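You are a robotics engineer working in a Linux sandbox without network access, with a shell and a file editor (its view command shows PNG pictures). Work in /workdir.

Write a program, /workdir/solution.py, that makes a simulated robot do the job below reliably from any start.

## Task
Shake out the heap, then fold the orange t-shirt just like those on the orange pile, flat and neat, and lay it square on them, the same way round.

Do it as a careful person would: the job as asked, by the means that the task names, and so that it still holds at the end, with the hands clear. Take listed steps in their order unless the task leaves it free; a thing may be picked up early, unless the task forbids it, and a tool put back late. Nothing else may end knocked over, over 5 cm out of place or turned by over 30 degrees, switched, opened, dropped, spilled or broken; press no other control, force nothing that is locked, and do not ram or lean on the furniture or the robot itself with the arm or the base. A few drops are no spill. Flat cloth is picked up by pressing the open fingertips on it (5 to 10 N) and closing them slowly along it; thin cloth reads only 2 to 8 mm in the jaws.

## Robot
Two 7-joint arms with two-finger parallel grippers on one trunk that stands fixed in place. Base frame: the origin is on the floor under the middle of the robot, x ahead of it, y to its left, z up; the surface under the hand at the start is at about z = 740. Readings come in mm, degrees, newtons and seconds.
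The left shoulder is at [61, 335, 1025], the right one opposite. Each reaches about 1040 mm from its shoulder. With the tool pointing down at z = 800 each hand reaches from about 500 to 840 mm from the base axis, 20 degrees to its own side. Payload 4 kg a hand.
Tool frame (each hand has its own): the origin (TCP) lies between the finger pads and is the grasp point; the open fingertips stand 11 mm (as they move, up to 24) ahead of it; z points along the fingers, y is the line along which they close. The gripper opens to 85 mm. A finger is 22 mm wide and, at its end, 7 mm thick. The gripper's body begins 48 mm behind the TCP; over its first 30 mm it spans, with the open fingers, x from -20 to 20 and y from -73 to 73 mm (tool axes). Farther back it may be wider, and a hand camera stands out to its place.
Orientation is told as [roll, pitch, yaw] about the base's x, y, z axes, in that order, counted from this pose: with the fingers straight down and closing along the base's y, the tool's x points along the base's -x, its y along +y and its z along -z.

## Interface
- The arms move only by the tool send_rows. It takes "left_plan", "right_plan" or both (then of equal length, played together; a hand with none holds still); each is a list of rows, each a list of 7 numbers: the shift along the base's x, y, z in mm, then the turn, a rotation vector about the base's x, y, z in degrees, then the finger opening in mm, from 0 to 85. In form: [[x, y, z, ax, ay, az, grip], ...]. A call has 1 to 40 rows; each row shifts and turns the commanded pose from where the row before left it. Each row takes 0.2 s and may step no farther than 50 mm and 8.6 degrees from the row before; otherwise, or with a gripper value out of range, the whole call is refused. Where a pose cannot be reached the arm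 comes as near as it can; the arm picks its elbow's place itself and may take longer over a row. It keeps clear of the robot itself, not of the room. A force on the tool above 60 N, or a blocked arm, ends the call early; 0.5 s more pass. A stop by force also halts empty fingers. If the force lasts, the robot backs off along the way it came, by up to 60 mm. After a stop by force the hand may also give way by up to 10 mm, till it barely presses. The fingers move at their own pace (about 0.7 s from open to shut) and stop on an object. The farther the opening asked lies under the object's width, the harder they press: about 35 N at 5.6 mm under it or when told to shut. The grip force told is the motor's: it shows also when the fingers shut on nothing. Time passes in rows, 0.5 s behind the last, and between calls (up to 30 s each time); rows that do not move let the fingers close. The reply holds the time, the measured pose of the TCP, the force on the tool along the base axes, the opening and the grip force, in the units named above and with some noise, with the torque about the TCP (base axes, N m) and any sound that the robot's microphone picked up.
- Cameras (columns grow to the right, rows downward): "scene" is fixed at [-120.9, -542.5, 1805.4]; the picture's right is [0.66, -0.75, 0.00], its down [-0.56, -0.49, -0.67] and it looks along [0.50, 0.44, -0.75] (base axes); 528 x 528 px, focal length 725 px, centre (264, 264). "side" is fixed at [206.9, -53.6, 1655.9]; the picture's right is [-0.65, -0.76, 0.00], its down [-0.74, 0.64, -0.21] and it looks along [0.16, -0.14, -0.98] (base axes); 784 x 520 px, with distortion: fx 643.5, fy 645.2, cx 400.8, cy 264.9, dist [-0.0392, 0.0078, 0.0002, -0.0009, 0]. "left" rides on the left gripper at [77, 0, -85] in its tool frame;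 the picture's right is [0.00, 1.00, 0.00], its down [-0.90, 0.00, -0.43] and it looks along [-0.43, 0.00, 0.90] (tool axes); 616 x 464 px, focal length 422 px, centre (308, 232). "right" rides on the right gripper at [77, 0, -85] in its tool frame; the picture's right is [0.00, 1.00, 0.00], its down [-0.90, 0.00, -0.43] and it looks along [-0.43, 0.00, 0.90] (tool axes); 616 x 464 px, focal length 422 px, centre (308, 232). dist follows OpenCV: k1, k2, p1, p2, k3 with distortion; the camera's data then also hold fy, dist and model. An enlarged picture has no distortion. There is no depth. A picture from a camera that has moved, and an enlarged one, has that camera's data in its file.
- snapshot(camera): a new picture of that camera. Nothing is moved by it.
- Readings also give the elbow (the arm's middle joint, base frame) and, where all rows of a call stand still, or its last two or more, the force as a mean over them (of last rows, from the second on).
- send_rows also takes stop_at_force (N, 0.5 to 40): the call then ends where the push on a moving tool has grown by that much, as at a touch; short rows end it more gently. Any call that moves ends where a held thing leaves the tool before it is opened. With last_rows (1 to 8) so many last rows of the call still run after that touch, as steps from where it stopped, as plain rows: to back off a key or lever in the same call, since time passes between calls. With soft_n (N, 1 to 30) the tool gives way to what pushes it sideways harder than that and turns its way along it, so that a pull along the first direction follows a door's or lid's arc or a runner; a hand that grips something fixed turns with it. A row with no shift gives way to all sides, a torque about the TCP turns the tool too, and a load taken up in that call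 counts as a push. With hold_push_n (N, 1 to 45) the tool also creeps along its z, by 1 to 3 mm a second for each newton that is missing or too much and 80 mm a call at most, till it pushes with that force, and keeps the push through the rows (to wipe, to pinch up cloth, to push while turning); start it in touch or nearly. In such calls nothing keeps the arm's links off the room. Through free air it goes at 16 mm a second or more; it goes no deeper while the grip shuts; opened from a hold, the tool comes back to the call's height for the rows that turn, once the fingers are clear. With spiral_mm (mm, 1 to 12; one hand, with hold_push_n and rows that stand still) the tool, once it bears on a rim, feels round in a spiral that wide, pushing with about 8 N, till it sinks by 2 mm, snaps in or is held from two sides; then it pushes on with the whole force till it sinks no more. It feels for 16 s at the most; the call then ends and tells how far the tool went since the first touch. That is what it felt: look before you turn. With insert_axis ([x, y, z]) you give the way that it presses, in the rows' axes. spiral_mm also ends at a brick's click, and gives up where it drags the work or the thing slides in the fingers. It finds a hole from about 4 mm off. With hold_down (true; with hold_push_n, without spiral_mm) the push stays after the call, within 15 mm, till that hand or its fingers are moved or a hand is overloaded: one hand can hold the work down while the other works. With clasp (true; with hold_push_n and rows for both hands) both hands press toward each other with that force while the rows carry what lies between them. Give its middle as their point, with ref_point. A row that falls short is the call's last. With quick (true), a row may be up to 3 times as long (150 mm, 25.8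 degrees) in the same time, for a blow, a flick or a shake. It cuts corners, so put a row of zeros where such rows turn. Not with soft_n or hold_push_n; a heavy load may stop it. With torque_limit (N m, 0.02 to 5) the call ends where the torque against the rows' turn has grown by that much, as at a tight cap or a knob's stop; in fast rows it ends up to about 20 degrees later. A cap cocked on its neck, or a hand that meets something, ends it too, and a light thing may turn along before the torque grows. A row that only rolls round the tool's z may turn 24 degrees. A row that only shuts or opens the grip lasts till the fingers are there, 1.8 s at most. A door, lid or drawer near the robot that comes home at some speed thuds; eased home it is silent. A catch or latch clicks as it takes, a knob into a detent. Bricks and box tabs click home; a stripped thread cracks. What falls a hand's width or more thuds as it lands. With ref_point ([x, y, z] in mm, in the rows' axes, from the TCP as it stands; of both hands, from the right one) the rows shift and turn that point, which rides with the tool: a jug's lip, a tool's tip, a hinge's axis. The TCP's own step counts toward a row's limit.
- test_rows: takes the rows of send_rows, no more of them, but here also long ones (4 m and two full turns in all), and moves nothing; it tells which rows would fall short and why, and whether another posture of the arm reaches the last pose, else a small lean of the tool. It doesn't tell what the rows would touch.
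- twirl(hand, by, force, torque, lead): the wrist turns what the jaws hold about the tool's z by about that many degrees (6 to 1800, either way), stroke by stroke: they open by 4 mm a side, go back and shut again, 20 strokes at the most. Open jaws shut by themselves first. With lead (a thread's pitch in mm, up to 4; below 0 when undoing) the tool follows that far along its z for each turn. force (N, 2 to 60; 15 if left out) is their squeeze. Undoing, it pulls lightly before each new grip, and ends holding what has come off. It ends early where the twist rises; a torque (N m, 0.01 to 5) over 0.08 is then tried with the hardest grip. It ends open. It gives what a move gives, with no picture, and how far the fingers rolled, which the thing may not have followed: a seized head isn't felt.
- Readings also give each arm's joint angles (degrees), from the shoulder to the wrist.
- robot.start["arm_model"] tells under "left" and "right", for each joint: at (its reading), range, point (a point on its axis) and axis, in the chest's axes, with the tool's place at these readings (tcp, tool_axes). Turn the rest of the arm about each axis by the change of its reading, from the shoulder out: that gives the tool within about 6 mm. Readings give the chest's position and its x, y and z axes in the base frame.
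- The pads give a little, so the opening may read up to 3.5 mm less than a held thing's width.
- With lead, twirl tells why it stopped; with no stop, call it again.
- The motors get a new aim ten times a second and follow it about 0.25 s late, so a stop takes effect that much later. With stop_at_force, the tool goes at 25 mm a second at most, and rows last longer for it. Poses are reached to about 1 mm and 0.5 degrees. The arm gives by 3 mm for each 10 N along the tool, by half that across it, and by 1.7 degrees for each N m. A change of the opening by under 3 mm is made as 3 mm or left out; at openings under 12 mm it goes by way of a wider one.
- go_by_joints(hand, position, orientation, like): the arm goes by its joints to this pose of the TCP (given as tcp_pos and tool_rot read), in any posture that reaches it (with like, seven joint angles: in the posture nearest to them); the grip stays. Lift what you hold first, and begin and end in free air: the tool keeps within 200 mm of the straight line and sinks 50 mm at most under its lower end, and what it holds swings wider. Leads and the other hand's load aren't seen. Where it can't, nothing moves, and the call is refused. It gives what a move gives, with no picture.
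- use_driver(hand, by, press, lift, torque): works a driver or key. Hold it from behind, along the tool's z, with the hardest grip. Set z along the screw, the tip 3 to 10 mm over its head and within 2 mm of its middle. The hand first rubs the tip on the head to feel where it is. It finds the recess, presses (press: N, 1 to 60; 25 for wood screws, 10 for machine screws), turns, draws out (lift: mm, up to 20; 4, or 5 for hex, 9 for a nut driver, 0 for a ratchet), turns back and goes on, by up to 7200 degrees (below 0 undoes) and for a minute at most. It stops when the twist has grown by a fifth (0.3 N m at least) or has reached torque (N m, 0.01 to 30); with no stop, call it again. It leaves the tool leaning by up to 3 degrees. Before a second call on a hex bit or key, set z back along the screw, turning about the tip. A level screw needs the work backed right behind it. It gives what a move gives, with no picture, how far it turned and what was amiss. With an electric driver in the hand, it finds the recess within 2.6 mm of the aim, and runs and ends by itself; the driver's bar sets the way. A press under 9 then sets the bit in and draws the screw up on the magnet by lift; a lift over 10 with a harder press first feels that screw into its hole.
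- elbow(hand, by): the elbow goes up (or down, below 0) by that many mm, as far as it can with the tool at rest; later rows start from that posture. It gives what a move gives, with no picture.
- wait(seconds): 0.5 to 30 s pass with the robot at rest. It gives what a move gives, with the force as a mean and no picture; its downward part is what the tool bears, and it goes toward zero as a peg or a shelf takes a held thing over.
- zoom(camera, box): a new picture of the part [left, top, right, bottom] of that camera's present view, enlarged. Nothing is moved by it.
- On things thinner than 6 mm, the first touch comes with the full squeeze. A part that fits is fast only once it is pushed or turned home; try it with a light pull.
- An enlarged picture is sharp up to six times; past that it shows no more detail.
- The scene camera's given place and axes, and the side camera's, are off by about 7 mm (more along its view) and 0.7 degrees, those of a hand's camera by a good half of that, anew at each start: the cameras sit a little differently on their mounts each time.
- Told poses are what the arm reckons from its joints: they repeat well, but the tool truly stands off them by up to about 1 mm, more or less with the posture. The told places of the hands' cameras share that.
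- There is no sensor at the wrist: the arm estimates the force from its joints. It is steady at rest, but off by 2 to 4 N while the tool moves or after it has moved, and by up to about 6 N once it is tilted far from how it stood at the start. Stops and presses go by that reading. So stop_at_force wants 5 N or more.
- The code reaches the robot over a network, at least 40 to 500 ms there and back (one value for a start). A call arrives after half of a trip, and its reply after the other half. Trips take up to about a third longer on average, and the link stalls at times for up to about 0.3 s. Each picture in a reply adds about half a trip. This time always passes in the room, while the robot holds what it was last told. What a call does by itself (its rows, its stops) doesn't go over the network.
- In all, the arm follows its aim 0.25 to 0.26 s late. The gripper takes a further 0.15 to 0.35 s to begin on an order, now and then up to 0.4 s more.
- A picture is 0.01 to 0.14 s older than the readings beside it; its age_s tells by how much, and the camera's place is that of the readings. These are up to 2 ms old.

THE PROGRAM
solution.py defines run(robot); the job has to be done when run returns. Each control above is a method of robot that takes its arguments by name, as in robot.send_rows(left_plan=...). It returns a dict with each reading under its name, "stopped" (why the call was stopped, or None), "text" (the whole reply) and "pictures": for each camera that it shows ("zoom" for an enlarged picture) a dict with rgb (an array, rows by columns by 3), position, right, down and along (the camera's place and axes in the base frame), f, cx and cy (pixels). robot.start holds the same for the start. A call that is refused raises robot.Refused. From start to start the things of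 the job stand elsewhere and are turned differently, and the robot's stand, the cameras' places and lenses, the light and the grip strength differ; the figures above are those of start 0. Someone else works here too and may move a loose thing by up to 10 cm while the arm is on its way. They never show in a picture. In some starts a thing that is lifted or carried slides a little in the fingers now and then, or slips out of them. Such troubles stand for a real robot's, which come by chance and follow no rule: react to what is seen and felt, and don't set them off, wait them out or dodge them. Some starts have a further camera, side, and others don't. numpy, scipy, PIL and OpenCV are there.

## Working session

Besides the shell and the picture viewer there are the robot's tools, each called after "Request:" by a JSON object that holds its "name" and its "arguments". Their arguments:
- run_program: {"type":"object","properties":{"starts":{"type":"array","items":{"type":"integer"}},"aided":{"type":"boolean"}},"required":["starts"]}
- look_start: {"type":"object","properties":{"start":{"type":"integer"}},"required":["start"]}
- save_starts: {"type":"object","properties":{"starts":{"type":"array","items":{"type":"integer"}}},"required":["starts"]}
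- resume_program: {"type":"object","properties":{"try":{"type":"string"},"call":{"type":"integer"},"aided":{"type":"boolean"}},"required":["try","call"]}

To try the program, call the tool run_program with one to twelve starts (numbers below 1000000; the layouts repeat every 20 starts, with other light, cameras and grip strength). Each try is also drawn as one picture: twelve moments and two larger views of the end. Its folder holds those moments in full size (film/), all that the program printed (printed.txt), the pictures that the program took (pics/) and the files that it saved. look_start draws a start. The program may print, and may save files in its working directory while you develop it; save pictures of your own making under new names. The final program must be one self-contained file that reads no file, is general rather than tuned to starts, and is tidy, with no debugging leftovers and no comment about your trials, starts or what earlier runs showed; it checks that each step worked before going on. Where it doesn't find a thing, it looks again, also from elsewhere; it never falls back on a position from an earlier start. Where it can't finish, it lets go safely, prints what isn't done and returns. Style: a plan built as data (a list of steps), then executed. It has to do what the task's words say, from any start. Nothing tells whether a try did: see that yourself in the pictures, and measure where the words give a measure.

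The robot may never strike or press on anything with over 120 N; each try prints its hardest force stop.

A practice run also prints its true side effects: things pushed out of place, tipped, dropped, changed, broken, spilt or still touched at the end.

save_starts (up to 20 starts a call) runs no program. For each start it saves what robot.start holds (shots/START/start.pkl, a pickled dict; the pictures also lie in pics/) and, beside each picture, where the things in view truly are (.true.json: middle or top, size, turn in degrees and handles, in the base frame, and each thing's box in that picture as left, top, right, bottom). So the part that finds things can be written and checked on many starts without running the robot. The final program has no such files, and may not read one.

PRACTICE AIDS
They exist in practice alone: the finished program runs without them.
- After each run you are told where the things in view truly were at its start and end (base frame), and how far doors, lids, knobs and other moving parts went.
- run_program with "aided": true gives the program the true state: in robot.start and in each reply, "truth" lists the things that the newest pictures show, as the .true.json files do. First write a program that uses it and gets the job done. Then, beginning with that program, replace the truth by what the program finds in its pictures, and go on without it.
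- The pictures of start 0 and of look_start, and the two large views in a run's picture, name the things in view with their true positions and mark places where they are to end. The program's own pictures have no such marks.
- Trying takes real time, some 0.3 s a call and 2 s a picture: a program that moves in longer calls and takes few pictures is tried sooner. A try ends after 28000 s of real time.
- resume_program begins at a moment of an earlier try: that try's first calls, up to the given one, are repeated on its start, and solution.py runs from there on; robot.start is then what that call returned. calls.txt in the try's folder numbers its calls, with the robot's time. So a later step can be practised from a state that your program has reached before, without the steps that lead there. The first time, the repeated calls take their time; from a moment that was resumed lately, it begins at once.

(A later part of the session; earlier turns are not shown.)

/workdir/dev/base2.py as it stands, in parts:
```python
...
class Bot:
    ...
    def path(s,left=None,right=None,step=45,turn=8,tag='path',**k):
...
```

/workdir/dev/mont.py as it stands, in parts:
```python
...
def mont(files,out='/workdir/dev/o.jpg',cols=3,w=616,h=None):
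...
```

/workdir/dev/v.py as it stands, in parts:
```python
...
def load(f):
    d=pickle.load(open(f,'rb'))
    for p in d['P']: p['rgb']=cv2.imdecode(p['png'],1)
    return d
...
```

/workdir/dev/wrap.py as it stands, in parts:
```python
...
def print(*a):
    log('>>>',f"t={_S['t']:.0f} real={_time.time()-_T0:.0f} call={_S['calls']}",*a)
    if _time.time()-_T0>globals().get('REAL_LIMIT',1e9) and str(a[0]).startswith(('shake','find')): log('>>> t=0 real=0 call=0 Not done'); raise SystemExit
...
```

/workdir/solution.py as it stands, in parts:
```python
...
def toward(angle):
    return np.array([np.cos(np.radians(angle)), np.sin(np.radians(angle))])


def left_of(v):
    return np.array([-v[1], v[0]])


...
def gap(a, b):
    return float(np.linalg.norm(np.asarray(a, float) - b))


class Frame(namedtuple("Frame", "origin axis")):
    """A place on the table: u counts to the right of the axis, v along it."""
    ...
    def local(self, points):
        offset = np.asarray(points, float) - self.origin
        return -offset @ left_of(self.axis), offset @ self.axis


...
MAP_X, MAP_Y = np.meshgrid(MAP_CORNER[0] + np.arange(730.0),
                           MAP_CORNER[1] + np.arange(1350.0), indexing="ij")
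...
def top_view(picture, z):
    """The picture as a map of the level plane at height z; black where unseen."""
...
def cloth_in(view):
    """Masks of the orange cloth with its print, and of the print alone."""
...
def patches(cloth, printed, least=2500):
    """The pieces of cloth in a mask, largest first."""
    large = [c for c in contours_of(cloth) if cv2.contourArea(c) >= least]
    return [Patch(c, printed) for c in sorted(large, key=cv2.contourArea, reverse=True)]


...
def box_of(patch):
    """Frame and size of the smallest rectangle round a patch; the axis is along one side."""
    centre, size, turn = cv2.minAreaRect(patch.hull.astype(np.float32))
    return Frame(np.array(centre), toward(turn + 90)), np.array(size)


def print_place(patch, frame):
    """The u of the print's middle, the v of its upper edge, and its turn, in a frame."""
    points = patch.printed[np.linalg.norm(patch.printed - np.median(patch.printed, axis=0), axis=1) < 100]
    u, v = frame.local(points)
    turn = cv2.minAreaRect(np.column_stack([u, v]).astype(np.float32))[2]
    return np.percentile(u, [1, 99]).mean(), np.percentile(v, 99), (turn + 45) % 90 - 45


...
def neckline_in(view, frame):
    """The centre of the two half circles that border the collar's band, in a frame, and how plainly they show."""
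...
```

Request:
{"name": "run_program", "arguments": {"starts": [140,141,142,143,144,145,146,147,152,154,156,159]}}

```text
start 140: the program ran to its end; ended at 2103 s after 777 calls; force stops 0; side effects: none; picture: runs/059_start140/film.png
truly, at the start (base frame, mm): orange t-shirt middle [418.0, -88.0, 775.0], its own corners (two of the hem, then the upper outer ends) [[499.0, -92.0, 742.0], [423.0, -111.0, 741.0], [401.0, 10.0, 741.0], [479.0, -161.0, 743.0]], the middle of its top edge [327.0, -35.0, 741.0], 17% lying open; folded orange t-shirt middle [473.0, -492.0, 771.0], turned -75.0 degrees; folded orange t-shirt middle [483.0, -479.0, 750.0], turned -77.0 degrees
truly, at the end (base frame, mm): orange t-shirt middle [463.0, -494.0, 793.0], its own corners (two of the hem, then the upper outer ends) [[567.0, -443.0, 788.0], [581.0, -507.0, 789.0], [487.0, -436.0, 797.0], [461.0, -497.0, 786.0]], the middle of its top edge [589.0, -476.0, 783.0], 28% lying open; folded orange t-shirt middle [473.0, -492.0, 771.0], turned -75.0 degrees; folded orange t-shirt middle [483.0, -479.0, 750.0], turned -77.0 degrees
truly, parts that move: door lever turns from 0 (shut) to 40 (open) degrees: -0 at the start, -0 to -0 on the way, -0 at the end
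survey: done
find the shirt: done
shake out: the shoulders do not lie free yet
shake out: the shoulders do not lie free yet
shake out: the shoulders do not lie free yet
shake out: done
lay flat: the hem or the collar is turned under
shake out: the shoulders do not lie free yet
shake out: the shoulders do not lie free yet
shake out: done
lay flat: done
fold far side: done
fold near side: done
fold in half: the fold is not in the middle
shake out: the shoulders do not lie free yet
shake out: the shoulders do not lie free yet
shake out: the shoulders do not lie free yet
shake out: the shoulders do not lie free yet
shake out: the shoulders do not lie free yet
shake out: done
lay flat: the hem or the collar is turned under
shake out: the shoulders do not lie free yet
shake out: the shoulders do not lie free yet
shake out: the shoulders do not lie free yet
shake out: the shoulders do not lie free yet
shake out: the shoulders do not lie free yet
shake out: the shoulders do not lie free yet
shake out: done
lay flat: a sleeve is hidden
shake out: done
lay flat: done
fold far side: done
fold near side: done
fold in half: done
stack: done
pat flat: done

start 141: the program ran to its end; ended at 3319 s after 1186 calls; force stops 0; side effects: none; picture: runs/059_start141/film.png
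truly, at the start (base frame, mm): orange t-shirt middle [417.0, -16.0, 777.0], its own corners (two of the hem, then the upper outer ends) [[405.0, 52.0, 742.0], [435.0, 8.0, 742.0], [427.0, -127.0, 741.0], [354.0, -2.0, 745.0]], the middle of its top edge [410.0, -50.0, 797.0], 16% lying open; folded orange t-shirt middle [404.0, -440.0, 771.0], turned -77.0 degrees; folded orange t-shirt middle [415.0, -427.0, 750.0], turned -80.0 degrees
truly, at the end (base frame, mm): orange t-shirt middle [401.0, -442.0, 792.0], its own corners (two of the hem, then the upper outer ends) [[497.0, -351.0, 786.0], [521.0, -470.0, 783.0], [433.0, -413.0, 791.0], [427.0, -449.0, 786.0]], the middle of its top edge [524.0, -410.0, 778.0], 30% lying open; folded orange t-shirt middle [404.0, -440.0, 771.0], turned -77.0 degrees; folded orange t-shirt middle [414.0, -427.0, 750.0], turned -80.0 degrees; yellow plug middle [439.0, -849.0, 745.0], turned -90.0 degrees
survey: done
find the shirt: done
shake out: the shoulders do not lie free yet
shake out: the shoulders do not lie free yet
shake out: done
lay flat: it does not lie spread
shake out: done
lay flat: the hem or the collar is turned under
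shake out: done
lay flat: done
fold far side: done
fold near side: done
fold in half: done
stack: done
pat flat: it does not lie square on the pile
find the shirt: done
shake out: the shoulders do not lie free yet
shake out: the shoulders do not lie free yet
shake out: done
lay flat: it does not lie spread
shake out: done
lay flat: done
fold far side: done
fold near side: done
fold in half: done
stack: done
pat flat: it sticks out
find the shirt: done
shake out: the shoulders do not lie free yet
shake out: the shoulders do not lie free yet
shake out: the shoulders do not lie free yet
shake out: the shoulders do not lie free yet
shake out: the shoulders do not lie free yet
shake out: the shoulders do not lie free yet
shake out: done
lay flat: it does not lie spread
shake out: the shoulders do not lie free yet
shake out: the shoulders do not lie free yet
shake out: done
lay flat: done
fold far side: done
fold near side: done
fold in half: done
stack: it does not lie square on the pile
find the shirt: done
shake out: the shoulders do not lie free yet
shake out: done
lay flat: a sleeve is hidden
shake out: done
lay flat: done
fold far side: done
fold near side: done
fold in half: done
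stack: done
pat flat: done

start 142: the program ran to its end; ended at 650 s after 234 calls; force stops 0; side effects: none; picture: runs/059_start142/film.png
truly, at the start (base frame, mm): orange t-shirt middle [436.0, -118.0, 775.0], its own corners (two of the hem, then the upper outer ends) [[355.0, -113.0, 742.0], [431.0, -95.0, 741.0], [453.0, -216.0, 741.0], [375.0, -45.0, 743.0]], the middle of its top edge [527.0, -171.0, 741.0], 17% lying open; folded orange t-shirt middle [376.0, -552.0, 771.0], turned -82.0 degrees; folded orange t-shirt middle [388.0, -542.0, 750.0], turned -85.0 degrees; door lever middle [872.0, 362.0, 1021.0], turned to -0.0 degrees (shut 0.0, open 40.0)
truly, at the end (base frame, mm): orange t-shirt middle [366.0, -557.0, 793.0], its own corners (two of the hem, then the upper outer ends) [[480.0, -519.0, 789.0], [470.0, -583.0, 793.0], [413.0, -523.0, 794.0], [360.0, -574.0, 786.0]], the middle of its top edge [491.0, -546.0, 791.0], 28% lying open; folded orange t-shirt middle [376.0, -553.0, 771.0], turned -82.0 degrees; folded orange t-shirt middle [388.0, -542.0, 750.0], turned -85.0 degrees
truly, parts that move: door lever turns from 0 (shut) to 40 (open) degrees: -0 at the start, -0 to -0 on the way, -0 at the end
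survey: done
find the shirt: done
shake out: the shoulders do not lie free yet
shake out: the shoulders do not lie free yet
shake out: done
lay flat: done
fold far side: done
fold near side: done
fold in half: done
stack: done
pat flat: done

start 143: the program ran to its end; ended at 1660 s after 637 calls; force stops 0; side effects: none; picture: runs/059_start143/film.png
truly, at the start (base frame, mm): orange t-shirt middle [417.0, -116.0, 777.0], its own corners (two of the hem, then the upper outer ends) [[405.0, -48.0, 742.0], [435.0, -92.0, 742.0], [427.0, -227.0, 741.0], [354.0, -102.0, 745.0]], the middle of its top edge [410.0, -150.0, 797.0], 16% lying open; folded orange t-shirt middle [425.0, -543.0, 771.0], turned -69.0 degrees; folded orange t-shirt middle [433.0, -531.0, 750.0], turned -72.0 degrees
truly, at the end (base frame, mm): orange t-shirt middle [418.0, -545.0, 792.0], its own corners (two of the hem, then the upper outer ends) [[503.0, -470.0, 786.0], [553.0, -558.0, 787.0], [450.0, -490.0, 794.0], [455.0, -553.0, 786.0]], the middle of its top edge [538.0, -511.0, 783.0], 29% lying open; folded orange t-shirt middle [425.0, -543.0, 771.0], turned -69.0 degrees; folded orange t-shirt middle [433.0, -531.0, 750.0], turned -72.0 degrees
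truly, parts that move: door lever turns from 0 (shut) to 40 (open) degrees: -0 at the start, -0 to -0 on the way, -0 at the end
survey: done
find the shirt: done
shake out: the shoulders do not lie free yet
shake out: the shoulders do not lie free yet
shake out: the shoulders do not lie free yet
shake out: the shoulders do not lie free yet
shake out: the shoulders do not lie free yet
shake out: done
lay flat: it does not lie spread
shake out: done
lay flat: the hem or the collar is turned under
shake out: done
lay flat: done
fold far side: done
fold near side: done
fold in half: done
stack: done
pat flat: it does not lie square on the pile
find the shirt: stopped in row 7 (right hand): the held thing left the tool
find the shirt: done
shake out: the shoulders do not lie free yet
shake out: the shoulders do not lie free yet
shake out: the shoulders do not lie free yet
shake out: done
lay flat: done
fold far side: done
fold near side: done
fold in half: done
stack: done
pat flat: done

start 144: the program ran to its end; ended at 2037 s after 790 calls; force stops 0; side effects: none; picture: runs/059_start144/film.png
truly, at the start (base frame, mm): orange t-shirt middle [436.0, -18.0, 775.0], its own corners (two of the hem, then the upper outer ends) [[355.0, -13.0, 742.0], [431.0, 5.0, 741.0], [453.0, -116.0, 741.0], [375.0, 55.0, 743.0]], the middle of its top edge [527.0, -71.0, 741.0], 17% lying open; folded orange t-shirt middle [513.0, -468.0, 771.0], turned -85.0 degrees; folded orange t-shirt middle [525.0, -460.0, 750.0], turned -87.0 degrees
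truly, at the end (base frame, mm): orange t-shirt middle [508.0, -465.0, 793.0], its own corners (two of the hem, then the upper outer ends) [[612.0, -367.0, 791.0], [629.0, -505.0, 784.0], [555.0, -448.0, 791.0], [526.0, -473.0, 786.0]], the middle of its top edge [628.0, -441.0, 792.0], 29% lying open; folded orange t-shirt middle [513.0, -468.0, 771.0], turned -85.0 degrees; folded orange t-shirt middle [525.0, -460.0, 750.0], turned -87.0 degrees; yellow plug middle [439.0, -849.0, 745.0], turned -90.0 degrees
truly, parts that move: door lever turns from 0 (shut) to 40 (open) degrees: -0 at the start, -0 to -0 on the way, -0 at the end
survey: done
find the shirt: done
shake out: the shoulders do not lie free yet
shake out: done
lay flat: a sleeve is hidden
shake out: done
lay flat: done
fold far side: done
fold near side: done
fold in half: the shirt slipped out of the fingers
find the shirt: done
shake out: the shoulders do not lie free yet
shake out: the shoulders do not lie free yet
shake out: the shoulders do not lie free yet
shake out: the shoulders do not lie free yet
shake out: the shoulders do not lie free yet
shake out: done
lay flat: the hem or the collar is turned under
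shake out: the shoulders do not lie free yet
shake out: the shoulders do not lie free yet
shake out: the shoulders do not lie free yet
shake out: the shoulders do not lie free yet
shake out: the shoulders do not lie free yet
shake out: the shoulders do not lie free yet
shake out: the shoulders do not lie free yet
shake out: the shoulders do not lie free yet
shake out: the shoulders do not lie free yet
shake out: done
lay flat: it does not lie spread
shake out: the shoulders do not lie free yet
shake out: the shoulders do not lie free yet
shake out: done
lay flat: done
fold far side: done
fold near side: done
fold in half: done
stack: done
pat flat: done

start 145: the program ran to its end; ended at 526 s after 226 calls; force stops 0; side effects: none; picture: runs/059_start145/film.png
truly, at the start (base frame, mm): orange t-shirt middle [436.0, -18.0, 775.0], its own corners (two of the hem, then the upper outer ends) [[355.0, -13.0, 742.0], [431.0, 5.0, 741.0], [453.0, -116.0, 741.0], [375.0, 55.0, 743.0]], the middle of its top edge [527.0, -71.0, 741.0], 17% lying open; folded orange t-shirt middle [368.0, -464.0, 771.0], turned -80.0 degrees; folded orange t-shirt middle [379.0, -451.0, 750.0], turned -83.0 degrees
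truly, at the end (base frame, mm): orange t-shirt middle [364.0, -465.0, 793.0], its own corners (two of the hem, then the upper outer ends) [[459.0, -414.0, 789.0], [465.0, -485.0, 785.0], [376.0, -502.0, 791.0], [346.0, -456.0, 786.0]], the middle of its top edge [492.0, -448.0, 779.0], 27% lying open; folded orange t-shirt middle [368.0, -464.0, 771.0], turned -80.0 degrees; folded orange t-shirt middle [379.0, -451.0, 750.0], turned -83.0 degrees; yellow plug middle [439.0, -849.0, 745.0], turned -90.0 degrees
survey: done
find the shirt: done
shake out: the shoulders do not lie free yet
shake out: the shoulders do not lie free yet
shake out: done
lay flat: done
fold far side: done
fold near side: done
fold in half: done
stack: done
pat flat: done

start 146: the program ran to its end; ended at 519 s after 215 calls; force stops 0; side effects: none; picture: runs/059_start146/film.png
truly, at the start (base frame, mm): orange t-shirt middle [436.0, -18.0, 775.0], its own corners (two of the hem, then the upper outer ends) [[355.0, -13.0, 742.0], [431.0, 5.0, 741.0], [453.0, -116.0, 741.0], [375.0, 55.0, 743.0]], the middle of its top edge [527.0, -71.0, 741.0], 17% lying open; folded orange t-shirt middle [442.0, -454.0, 771.0], turned -99.0 degrees; folded orange t-shirt middle [451.0, -458.0, 750.0], turned -102.0 degrees
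truly, at the end (base frame, mm): orange t-shirt middle [438.0, -454.0, 793.0], its own corners (two of the hem, then the upper outer ends) [[569.0, -410.0, 794.0], [544.0, -529.0, 783.0], [432.0, -491.0, 790.0], [441.0, -442.0, 798.0]], the middle of its top edge [554.0, -486.0, 791.0], 29% lying open; folded orange t-shirt middle [442.0, -454.0, 771.0], turned -99.0 degrees; folded orange t-shirt middle [451.0, -458.0, 750.0], turned -102.0 degrees; yellow plug middle [439.0, -849.0, 745.0], turned -90.0 degrees
survey: done
find the shirt: done
shake out: the shoulders do not lie free yet
shake out: the shoulders do not lie free yet
shake out: done
lay flat: done
fold far side: done
fold near side: done
fold in half: done
stack: done
pat flat: done

start 147: the program ran to its end; ended at 1952 s after 751 calls; force stops 0; side effects: none; picture: runs/059_start147/film.png
truly, at the start (base frame, mm): orange t-shirt middle [437.0, -40.0, 777.0], its own corners (two of the hem, then the upper outer ends) [[449.0, -108.0, 742.0], [419.0, -63.0, 742.0], [427.0, 71.0, 741.0], [500.0, -54.0, 745.0]], the middle of its top edge [444.0, -6.0, 797.0], 17% lying open; folded orange t-shirt middle [518.0, -438.0, 771.0], turned -102.0 degrees; folded orange t-shirt middle [528.0, -441.0, 750.0], turned -105.0 degrees
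truly, at the end (base frame, mm): orange t-shirt middle [509.0, -438.0, 793.0], its own corners (two of the hem, then the upper outer ends) [[621.0, -435.0, 791.0], [611.0, -521.0, 783.0], [569.0, -427.0, 787.0], [507.0, -446.0, 792.0]], the middle of its top edge [636.0, -446.0, 785.0], 29% lying open; folded orange t-shirt middle [518.0, -438.0, 771.0], turned -102.0 degrees; folded orange t-shirt middle [528.0, -441.0, 750.0], turned -105.0 degrees; yellow plug middle [439.0, -849.0, 745.0], turned -90.0 degrees
survey: done
find the shirt: done
shake out: the shoulders do not lie free yet
shake out: the shoulders do not lie free yet
shake out: done
lay flat: the hem or the collar is turned under
shake out: the shoulders do not lie free yet
shake out: the shoulders do not lie free yet
shake out: done
lay flat: a sleeve is hidden
shake out: done
lay flat: done
fold far side: done
fold near side: done
fold in half: the upper half lies askew
shake out: the shoulders do not lie free yet
shake out: the shoulders do not lie free yet
shake out: the shoulders do not lie free yet
shake out: the shoulders do not lie free yet
shake out: done
lay flat: done
fold far side: done
fold near side: done
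fold in half: the fingers shut on nothing
find the shirt: done
shake out: the shoulders do not lie free yet
shake out: the shoulders do not lie free yet
shake out: the shoulders do not lie free yet
shake out: done
lay flat: it does not lie spread
shake out: done
lay flat: done
fold far side: done
fold near side: done
fold in half: done
stack: done
pat flat: done

start 152: the program ran to its end; ended at 1521 s after 559 calls; force stops 0; side effects: none; picture: runs/059_start152/film.png
truly, at the start (base frame, mm): orange t-shirt middle [418.0, -38.0, 775.0], its own corners (two of the hem, then the upper outer ends) [[499.0, -42.0, 742.0], [423.0, -61.0, 741.0], [401.0, 60.0, 741.0], [479.0, -111.0, 743.0]], the middle of its top edge [327.0, 15.0, 741.0], 17% lying open; folded orange t-shirt middle [383.0, -469.0, 771.0], turned -85.0 degrees; folded orange t-shirt middle [395.0, -461.0, 750.0], turned -88.0 degrees
truly, at the end (base frame, mm): orange t-shirt middle [372.0, -466.0, 793.0], its own corners (two of the hem, then the upper outer ends) [[490.0, -410.0, 787.0], [490.0, -525.0, 785.0], [370.0, -443.0, 800.0], [400.0, -486.0, 786.0]], the middle of its top edge [488.0, -437.0, 789.0], 28% lying open; folded orange t-shirt middle [382.0, -469.0, 771.0], turned -85.0 degrees; folded orange t-shirt middle [394.0, -462.0, 750.0], turned -88.0 degrees; yellow plug middle [439.0, -849.0, 745.0], turned -90.0 degrees
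truly, parts that move: door lever turns from 0 (shut) to 40 (open) degrees: -0 at the start, -0 to -0 on the way, -0 at the end
survey: done
find the shirt: done
shake out: the shoulders do not lie free yet
shake out: the shoulders do not lie free yet
shake out: done
lay flat: the hem or the collar is turned under
shake out: the shoulders do not lie free yet
shake out: done
lay flat: stopped in row 16 (right hand): the held thing left the tool
find the shirt: done
shake out: the shoulders do not lie free yet
shake out: the shoulders do not lie free yet
shake out: the shoulders do not lie free yet
shake out: the shoulders do not lie free yet
shake out: the shoulders do not lie free yet
shake out: the shoulders do not lie free yet
shake out: the shoulders do not lie free yet
shake out: the shoulders do not lie free yet
shake out: the shoulders do not lie free yet
shake out: the shoulders do not lie free yet
shake out: the shoulders do not lie free yet
shake out: the shoulders do not lie free yet
shake out: done
lay flat: done
fold far side: done
fold near side: done
fold in half: done
stack: done
pat flat: done

start 154: the program ran to its end; ended at 1070 s after 405 calls; force stops 0; side effects: none; picture: runs/059_start154/film.png
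truly, at the start (base frame, mm): orange t-shirt middle [417.0, -116.0, 777.0], its own corners (two of the hem, then the upper outer ends) [[405.0, -48.0, 742.0], [435.0, -92.0, 742.0], [427.0, -227.0, 741.0], [354.0, -102.0, 745.0]], the middle of its top edge [410.0, -150.0, 797.0], 16% lying open; folded orange t-shirt middle [425.0, -556.0, 771.0], turned -90.0 degrees; folded orange t-shirt middle [433.0, -553.0, 750.0], turned -92.0 degrees
truly, at the end (base frame, mm): orange t-shirt middle [414.0, -551.0, 794.0], its own corners (two of the hem, then the upper outer ends) [[534.0, -516.0, 793.0], [536.0, -591.0, 783.0], [412.0, -505.0, 795.0], [408.0, -557.0, 791.0]], the middle of its top edge [535.0, -541.0, 792.0], 27% lying open; folded orange t-shirt middle [425.0, -556.0, 771.0], turned -90.0 degrees; folded orange t-shirt middle [433.0, -553.0, 750.0], turned -92.0 degrees
survey: done
find the shirt: done
shake out: the shoulders do not lie free yet
shake out: the shoulders do not lie free yet
shake out: the shoulders do not lie free yet
shake out: done
lay flat: done
fold far side: done
fold near side: the fold is not straight
shake out: the shoulders do not lie free yet
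shake out: the shoulders do not lie free yet
shake out: the shoulders do not lie free yet
shake out: the shoulders do not lie free yet
shake out: done
lay flat: done
fold far side: done
fold near side: done
fold in half: done
stack: done
pat flat: done

start 156: the program ran to its end; ended at 614 s after 251 calls; force stops 0; side effects: none; picture: runs/059_start156/film.png
truly, at the start (base frame, mm): orange t-shirt middle [417.0, -16.0, 777.0], its own corners (two of the hem, then the upper outer ends) [[405.0, 52.0, 742.0], [435.0, 8.0, 742.0], [427.0, -127.0, 741.0], [354.0, -2.0, 745.0]], the middle of its top edge [410.0, -50.0, 797.0], 16% lying open; folded orange t-shirt middle [519.0, -448.0, 771.0], turned -76.0 degrees; folded orange t-shirt middle [530.0, -435.0, 750.0], turned -78.0 degrees
truly, at the end (base frame, mm): orange t-shirt middle [515.0, -454.0, 793.0], its own corners (two of the hem, then the upper outer ends) [[604.0, -383.0, 794.0], [638.0, -474.0, 785.0], [577.0, -422.0, 793.0], [541.0, -487.0, 790.0]], the middle of its top edge [637.0, -429.0, 782.0], 28% lying open; folded orange t-shirt middle [519.0, -448.0, 771.0], turned -76.0 degrees; folded orange t-shirt middle [530.0, -435.0, 750.0], turned -78.0 degrees; yellow plug middle [439.0, -849.0, 745.0], turned -90.0 degrees
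survey: done
find the shirt: done
shake out: the shoulders do not lie free yet
shake out: the shoulders do not lie free yet
shake out: the shoulders do not lie free yet
shake out: done
lay flat: done
fold far side: done
fold near side: done
fold in half: done
stack: done
pat flat: done

start 159: the program ran to its end; ended at 3244 s after 1274 calls; force stops 0; side effects: none; picture: runs/059_start159/film.png
truly, at the start (base frame, mm): orange t-shirt middle [417.0, -16.0, 777.0], its own corners (two of the hem, then the upper outer ends) [[405.0, 52.0, 742.0], [435.0, 8.0, 742.0], [427.0, -127.0, 741.0], [354.0, -2.0, 745.0]], the middle of its top edge [410.0, -50.0, 797.0], 16% lying open; folded orange t-shirt middle [491.0, -449.0, 771.0], turned -98.0 degrees; folded orange t-shirt middle [500.0, -453.0, 750.0], turned -100.0 degrees
truly, at the end (base frame, mm): orange t-shirt middle [482.0, -448.0, 792.0], its own corners (two of the hem, then the upper outer ends) [[582.0, -444.0, 790.0], [598.0, -517.0, 792.0], [509.0, -483.0, 786.0], [504.0, -459.0, 786.0]], the middle of its top edge [598.0, -470.0, 789.0], 28% lying open; folded orange t-shirt middle [491.0, -449.0, 771.0], turned -98.0 degrees; folded orange t-shirt middle [500.0, -453.0, 750.0], turned -100.0 degrees; yellow plug middle [439.0, -849.0, 745.0], turned -90.0 degrees
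survey: done
find the shirt: done
shake out: the shoulders do not lie free yet
shake out: the shoulders do not lie free yet
shake out: the shoulders do not lie free yet
shake out: done
lay flat: the hem or the collar is turned under
shake out: done
lay flat: done
fold far side: done
fold near side: done
fold in half: the upper half lies askew
shake out: the shoulders do not lie free yet
shake out: the shoulders do not lie free yet
shake out: done
lay flat: the hem or the collar is turned under
shake out: the shoulders do not lie free yet
shake out: the shoulders do not lie free yet
shake out: the shoulders do not lie free yet
shake out: done
lay flat: done
fold far side: done
fold near side: done
fold in half: done
stack: done
pat flat: it does not lie square on the pile
find the shirt: done
shake out: the shoulders do not lie free yet
shake out: the shoulders do not lie free yet
shake out: the shoulders do not lie free yet
shake out: done
lay flat: the hem or the collar is turned under
shake out: the shoulders do not lie free yet
shake out: the shoulders do not lie free yet
shake out: done
lay flat: done
fold far side: done
fold near side: done
fold in half: the upper half lies askew
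shake out: the shoulders do not lie free yet
shake out: the shoulders do not lie free yet
shake out: done
lay flat: it does not lie spread
shake out: the shoulders do not lie free yet
shake out: done
lay flat: it does not lie spread
shake out: the shoulders do not lie free yet
shake out: the shoulders do not lie free yet
shake out: the shoulders do not lie free yet
shake out: the shoulders do not lie free yet
shake out: done
lay flat: a sleeve is hidden
shake out: done
lay flat: done
fold far side: done
fold near side: done
fold in half: done
stack: done
pat flat: done
```

```bash
cd /workdir && cat dev/v.py | head -60; cat dev/mont.py; ls runs/059_start142 runs/059_start142/film; ls runs/059_start142/pics | tail -12; cat runs/059_start142/pics/$(ls runs/059_start142/pics | grep json | tail -1)
```

```text
import sys,glob,pickle,re; sys.path.insert(0,'/workdir/dev')
from mont import mont
exec(open('/workdir/dev/sol.py').read())
np.set_printoptions(precision=1,suppress=True)
def px(p): return int(round(p[1]-MAP_CORNER[1])),int(round(p[0]-MAP_CORNER[0]))
def load(f):
    d=pickle.load(open(f,'rb'))
    for p in d['P']: p['rgb']=cv2.imdecode(p['png'],1)
    return d
def job(d):
    J=Job.__new__(Job); J.table_left=d['yl']; J.frame=d['frame'] and Frame(*d['frame']); J.random=np.random.default_rng(1); return J
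def pile_frame(d):
    t=d['pile']; return Frame(np.array(t['centre'][:2]),toward(t['yaw']+90))
def shirt(d,z=746):
    J=job(d); c,p=J.cloth_seen(d['P'],z)
    if d['est']:
        u,v=Frame(*d['est'][0]).local(np.dstack([MAP_X,MAP_Y])); c&=(np.abs(u)>140)|(np.abs(v)>160)
    P=patches(c,p,8000); J.shirt=P[0] if P else None
    return J
def merged(d,z=746):
    a,b=[top_view(p,z) for p in d['P'][:2]]
    q=d['P'][0]; m=np.zeros(q['rgb'].shape,'u1'); m[285:,:165]=255; m[285:,435:]=255
    k=top_view({**q,'rgb':m},z)>100
    return np.where(k,b,a)
def tile(f,fit=True,txt=None):
    d=load(f)
    if d['hand']=='right':
        z=795 if 'lies' in d['name'] else 780
        o=np.ascontiguousarray(merged(d,z).clip(0,255).astype('u1')[:,:,::-1])
        if d['pile']:
            F=pile_frame(d); cv2.polylines(o,[np.array([px(F.world(a*107.5,b*122)) for a,b in((1,1),(1,-1),(-1,-1),(-1,1))])],True,(255,255,0),1); c=F.origin
        else: c=np.array(d['P'][0]['position'][:2])
        if d['truth']:
            for p in d['truth']['corners']: cv2.circle(o,px(p),3,(255,0,0),-1)
        o=np.pad(o,((200,200),(200,200),(0,0))); a,b=px(c)
        o=cv2.resize(o[b:b+400,a:a+400][::-1,::-1],(640,640))
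    else:
        o=np.ascontiguousarray(merged(d).clip(0,255).astype('u1')[:,:,::-1]); yc=(d['yl'] or 300)-300; extra=''
        if fit and d['yl'] and d['name']=='shake_out':
            J=shirt(d)
            if J.shirt:
                L=Lie(J.shirt); extra=f' {L.error:.1f}'
                if L.error<14: cv2.polylines(o,[np.array([px(p) for p in np.vstack(L.drape.folded(*PATTERN_EDGE.T)).T])],True,(255,255,255),2)
        if d['truth']:
            for p,c in zip(d['truth']['own_corners']+[d['truth']['neck']],[(255,0,0)]*2+[(0,255,0)]*2+[(255,0,255)]): cv2.circle(o,px(p),6,c,-1)
        o=np.ascontiguousarray(o[30:670,px((0,yc-320))[0]:px((0,yc+320))[0]][::-1,::-1])
        d['name']+=extra
    o=np.ascontiguousarray(o)
    cv2.putText(o,txt or f"{re.search(r'start(\d+)',f)[1]}:{re.search(r'/L(\d+)',f)[1]} {d['name']}",(8,630),0,1.2,(255,255,255),3)
    return o
def runs(r): return sorted(glob.glob(f'/workdir/runs/{r}_start*'),key=lambda s:int(s.split('start')[1]))
if __name__=='__main__':
    r,pat,cols=sys.argv[1],sys.argv[2],int(sys.argv[3]); rows=len(sys.argv)>4
    T=[]
    for d in runs(r):
        t=[tile(f) for f in sorted(glob.glob(d+'/L*.pkl')) if re.search(pat,f)]
        if rows: t=(t+[np.zeros((640,640,3),'u1')]*cols)[:cols]
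        T+=t
    mont(T,cols=cols,w=min(640,1920//cols))
import sys, cv2, numpy as np, os
def mont(files,out='/workdir/dev/o.jpg',cols=3,w=616,h=None):
    ims=[]
    for f in files:
        im=cv2.imread(f) if isinstance(f,str) else f
        if h is None: h=int(w*im.shape[0]/im.shape[1])
        k=min(w/im.shape[1],h/im.shape[0]); t=cv2.resize(im,None,fx=k,fy=k,interpolation=cv2.INTER_AREA)[:h,:w]
        o=np.zeros((h,w,3),np.uint8); o[:t.shape[0],:t.shape[1]]=t
        if isinstance(f,str): cv2.putText(o,os.path.basename(f)[:-4],(4,14),0,.5,(0,255,255),1)
        ims.append(o)
    while len(ims)%cols: ims.append(np.zeros((h,w,3),np.uint8))
    cv2.imwrite(out,np.vstack([np.hstack(ims[i:i+cols]) for i in range(0,len(ims),cols)]),[cv2.IMWRITE_JPEG_QUALITY,90])
if __name__=='__main__':
    mont(sys.argv[3:],cols=int(sys.argv[1]),w=int(sys.argv[2]))
runs/059_start142:
calls.txt
film
film.png
pics
printed.txt
solution.py

runs/059_start142/film:
00_0s.png
01_38s.png
02_63s.png
03_90s.png
04_117s.png
05_163s.png
06_218s.png
07_274s.png
08_345s.png
09_432s.png
10_537s.png
11_650s.png
232_right.json
232_right.png
234_right.json
234_right.png
248_right.json
248_right.png
250_right.json
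250_right.png
275_right.json
275_right.png
277_right.json
277_right.png
{"position": [378.0, -554.1, 1209.3], "right": [0.0017, -1.0, 0.003], "down": [-1.0, -0.0017, 0.0099], "along": [-0.0099, -0.003, -1.0], "f": 422.3, "cx": 308.0, "cy": 232.0, "age_s": 0.036}
```

View /workdir/runs/059_start142/film.png

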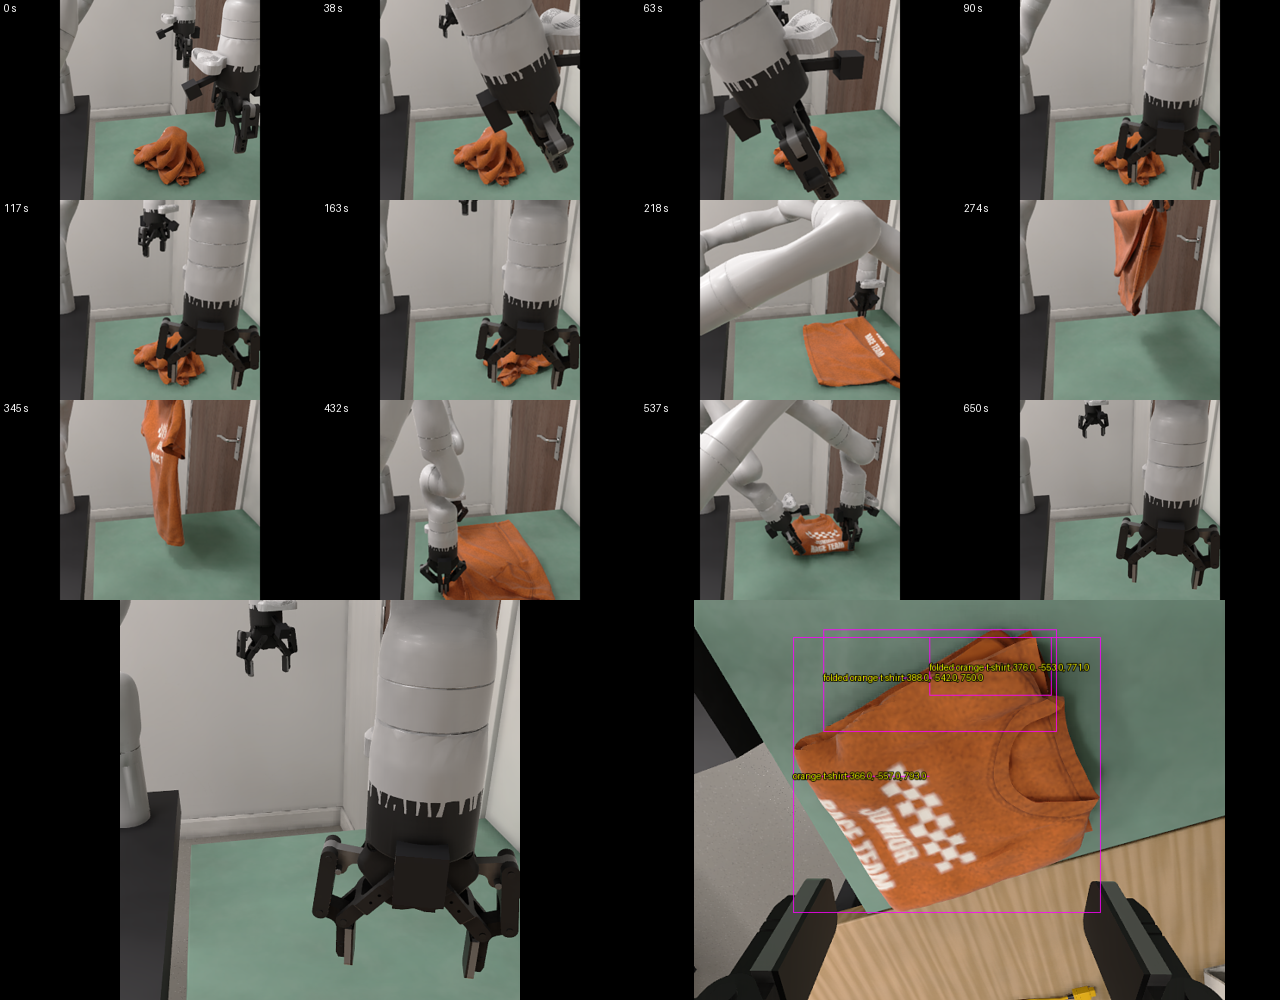

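```bash
cd /workdir && cat > dev/fin.py <<'EOF'
import sys,glob,json,re; sys.path.insert(0,'/workdir/dev')
from mont import mont
exec(open('/workdir/solution.py').read())
np.set_printoptions(precision=1,suppress=True)
TR={140:((473,-492),-75,(463,-494),[(567,-443),(581,-507),(487,-436),(461,-497)],(589,-476)),
141:((404,-440),-77,(401,-442),[(497,-351),(521,-470),(433,-413),(427,-449)],(524,-410)),
142:((376,-553),-82,(366,-557),[(480,-519),(470,-583),(413,-523),(360,-574)],(491,-546)),
143:((425,-543),-69,(418,-545),[(503,-470),(553,-558),(450,-490),(455,-553)],(538,-511)),
144:((513,-468),-85,(508,-465),[(612,-367),(629,-505),(555,-448),(526,-473)],(628,-441)),
145:((368,-464),-80,(364,-465),[(459,-414),(465,-485),(376,-502),(346,-456)],(492,-448)),
146:((442,-454),-99,(438,-454),[(569,-410),(544,-529),(432,-491),(441,-442)],(554,-486)),
147:((518,-438),-102,(509,-438),[(621,-435),(611,-521),(569,-427),(507,-446)],(636,-446)),
152:((382,-469),-85,(372,-466),[(490,-410),(490,-525),(370,-443),(400,-486)],(488,-437)),
154:((425,-556),-90,(414,-551),[(534,-516),(536,-591),(412,-505),(408,-557)],(535,-541)),
156:((519,-448),-76,(515,-454),[(604,-383),(638,-474),(577,-422),(541,-487)],(637,-429)),
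159:((491,-449),-98,(482,-448),[(582,-444),(598,-517),(509,-483),(504,-459)],(598,-470))}
def pic(f):
    d=json.load(open(f)); d={k:(np.array(v) if isinstance(v,list) else v) for k,v in d.items()}
    d['rgb']=cv2.imread(f[:-5]+'.png')[:,:,::-1].copy(); return d
def rect(p,F,z,S=2,H=160):
    u,v=np.meshgrid(np.arange(-H,H,1/S),-np.arange(-H,H,1/S))
    W=F.origin-left_of(F.axis)*u[...,None]+F.axis*v[...,None]
    o=np.dstack([W,np.full(u.shape,z)])-p['position']; d=o@p['along']
    return cv2.remap(p['rgb'],(o@p['right']/d*p['f']+p['cx']-.5).astype('f4'),(o@p['down']/d*p['f']+p['cy']-.5).astype('f4'),cv2.INTER_CUBIC)[:,:,::-1].copy()
T=[]
for s,(pc,yaw,sc,cor,neck) in TR.items():
    fs=sorted(glob.glob(f'/workdir/runs/059_start{s}/pics/*_right.json'),key=lambda f:int(re.search(r'/(\d+)_',f.split('pics')[1])[1]))
    P=[pic(f) for f in fs]
    F=Frame(np.array(pc,float),toward(yaw+90))
    last=P[-2:]
    # the pile as seen from the same place before the shirt came
    before=[p for p in P[:-4] if gap(p['position'],last[0]['position'])<12 and gap(p['right'],last[0]['right'])<.05]
    class J: table_left=1000
    def patch(ps,z):
        m=[cloth_in(top_view(p,z)*((MAP_X>185)&(MAP_X<848))[...,None]) for p in ps]
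        Q=patches(np.any([a[0] for a in m],0),np.any([a[1] for a in m],0))
        return min(Q,key=lambda q:gap(q.centre,pc))
    b=patch(before[:2],772); a=patch(last,798)
    off=box_of(b)[0].origin-F.origin
    G=Frame(F.origin+off,F.axis)
    ub,vb=G.local(b.outline); ua,va=G.local(a.outline)
    nk,pl=neckline_in(top_view(last[0],798),G); nb,_=neckline_in(top_view(before[0],780),G)
    pm,pt,tn=print_place(a,G); bm,bt,bn=print_place(patch(before[:2],780),G)
    print(s,'off',off,'pile u',np.array([ub.min(),ub.max()]),'v',np.array([vb.min(),vb.max()]),'| after u',np.array([ua.min(),ua.max()]),'v',np.array([va.min(),va.max()]),'size',np.array([np.ptp(ua),np.ptp(va)]),'neck',nk,nb,'print %.0f %.0f %.1f / %.0f %.0f %.1f'%(pm,pt,tn,bm,bt,bn),'| true centre',np.array(F.local(sc)),'neck',np.array(F.local(neck)))
    o=rect(last[0],G,798)
    q=lambda u,v:(int((u+160)*2),int((160-v)*2))
    cv2.rectangle(o,q(-107.5,122),q(107.5,-122),(255,255,0),1)
    cv2.rectangle(o,q(-132.5,147),q(132.5,-147),(0,255,255),1)
    cv2.putText(o,str(s),(8,24),0,.9,(255,255,255),2)
    T.append(o)
mont(T[:6],'/workdir/dev/o1.jpg',3,640); mont(T[6:],'/workdir/dev/o2.jpg',3,640)
EOF
python3 dev/fin.py
```

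```text
140 off [ 2.1 -1. ] pile u [-103.9  104. ] v [-115.1  115.2] | after u [-102.2  110.5] v [-124.8  118.4] size [212.7 243.1] neck [ 16 108] [-6 86] print 12 -12 -1.1 / -5 -11 0.5 | true centre [ -0.7 -10.2] neck [ 14.6 116.2]
141 off [1.2 2.4] pile u [-104.1  103.8] v [-116.3  116.1] | after u [-109.   115.1] v [-119.6  128.7] size [224.  248.3] neck [  2 112] [-6 86] print 15 -2 2.9 / -7 -11 -0.7 | true centre [ 1.3 -3.4] neck [ -2.2 123.7]
142 off [-3.4 -0.1] pile u [-101.9  104.2] v [-115.5  115.7] | after u [-104.5  117.1] v [-125.   118.5] size [221.5 243.4] neck [ 12 104] [-4 86] print 12 -16 -2.1 / -6 -11 -1.2 | true centre [  2.6 -10.5] neck [  9.1 114.9]
143 off [-2.5 -0.3] pile u [-103.9  105.5] v [-117.   117.5] | after u [-111.   116.5] v [-123.5  124.1] size [227.5 247.7] neck [  6 104] [-4 86] print 11 -6 -1.8 / -6 -11 -0.6 | true centre [-0.6 -7.3] neck [ 10.6 117. ]
144 off [-3.1  0.3] pile u [-104.1  104.2] v [-115.7  115.7] | after u [-121.3  109.5] v [-123.1  127.2] size [230.8 250.3] neck [ -4 104] [-6 86] print 16 -4 5.0 / -6 -10 -0.3 | true centre [-3.4 -4.7] neck [-16.9 116.9]
145 off [0.5 3.3] pile u [-100.9  103.2] v [-114.   114.9] | after u [-98.8 104.8] v [-116.7  126.3] size [203.5 243. ] neck [ 16 120] [-4 86] print 11 4 0.2 / -6 -10 -1.3 | true centre [ 0.3 -4.1] neck [  5.8 124.9]
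146 off [ 5.5 -4.7] pile u [-104.4  105. ] v [-116.9  116.9] | after u [-111.8  115.6] v [-120.4  121.6] size [227.4 241.9] neck [ 12 102] [ -6 106] print 16 -15 0.0 / -6 -11 -0.5 | true centre [ 0.6 -4. ] neck [ 14.1 115.6]
147 off [6.3 4.1] pile u [-104.1  105. ] v [-116.6  117.1] | after u [-113.8  110.5] v [-124.9  125.7] size [224.4 250.6] neck [ -6 106] [ -6 106] print 21 -5 4.6 / -6 -11 -0.1 | true centre [ 1.9 -8.8] neck [-16.7 117.1]
152 off [-1.3 -7.5] pile u [-103.   104.2] v [-116.   116.1] | after u [-116.5  103.7] v [-120.5  120.2] size [220.2 240.7] neck [-14 106] [-4 86] print 0 -7 2.4 / -7 -10 -0.9 | true centre [-3.9 -9.7] neck [-22.6 108.4]
154 off [ 5.2 -2.4] pile u [-105.4  104.6] v [-116.2  116.8] | after u [-108.4   99.6] v [-122.2  121.8] size [208. 244.] neck [-16 102] [ -8 106] print 0 -13 4.8 / -5 -11 0.0 | true centre [ -5. -11.] neck [-15. 110.]
156 off [2.6 0.9] pile u [-105.3  105. ] v [-116.5  116.8] | after u [-104.   119.8] v [-121.4  125.7] size [223.8 247.1] neck [ 14 118] [-6 86] print 11 -2 -1.7 / -6 -11 0.0 | true centre [ 4.9 -5.3] neck [ 10.1 119.1]
159 off [ 1.4 -5.8] pile u [-104.5  104.1] v [-115.8  116. ] | after u [-111.7  107.8] v [-126.7  117.3] size [219.5 244. ] neck [  8 104] [-6 86] print 14 -11 3.1 / -6 -11 -0.1 | true centre [ 0.3 -9.1] neck [  5.9 108.9]
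```

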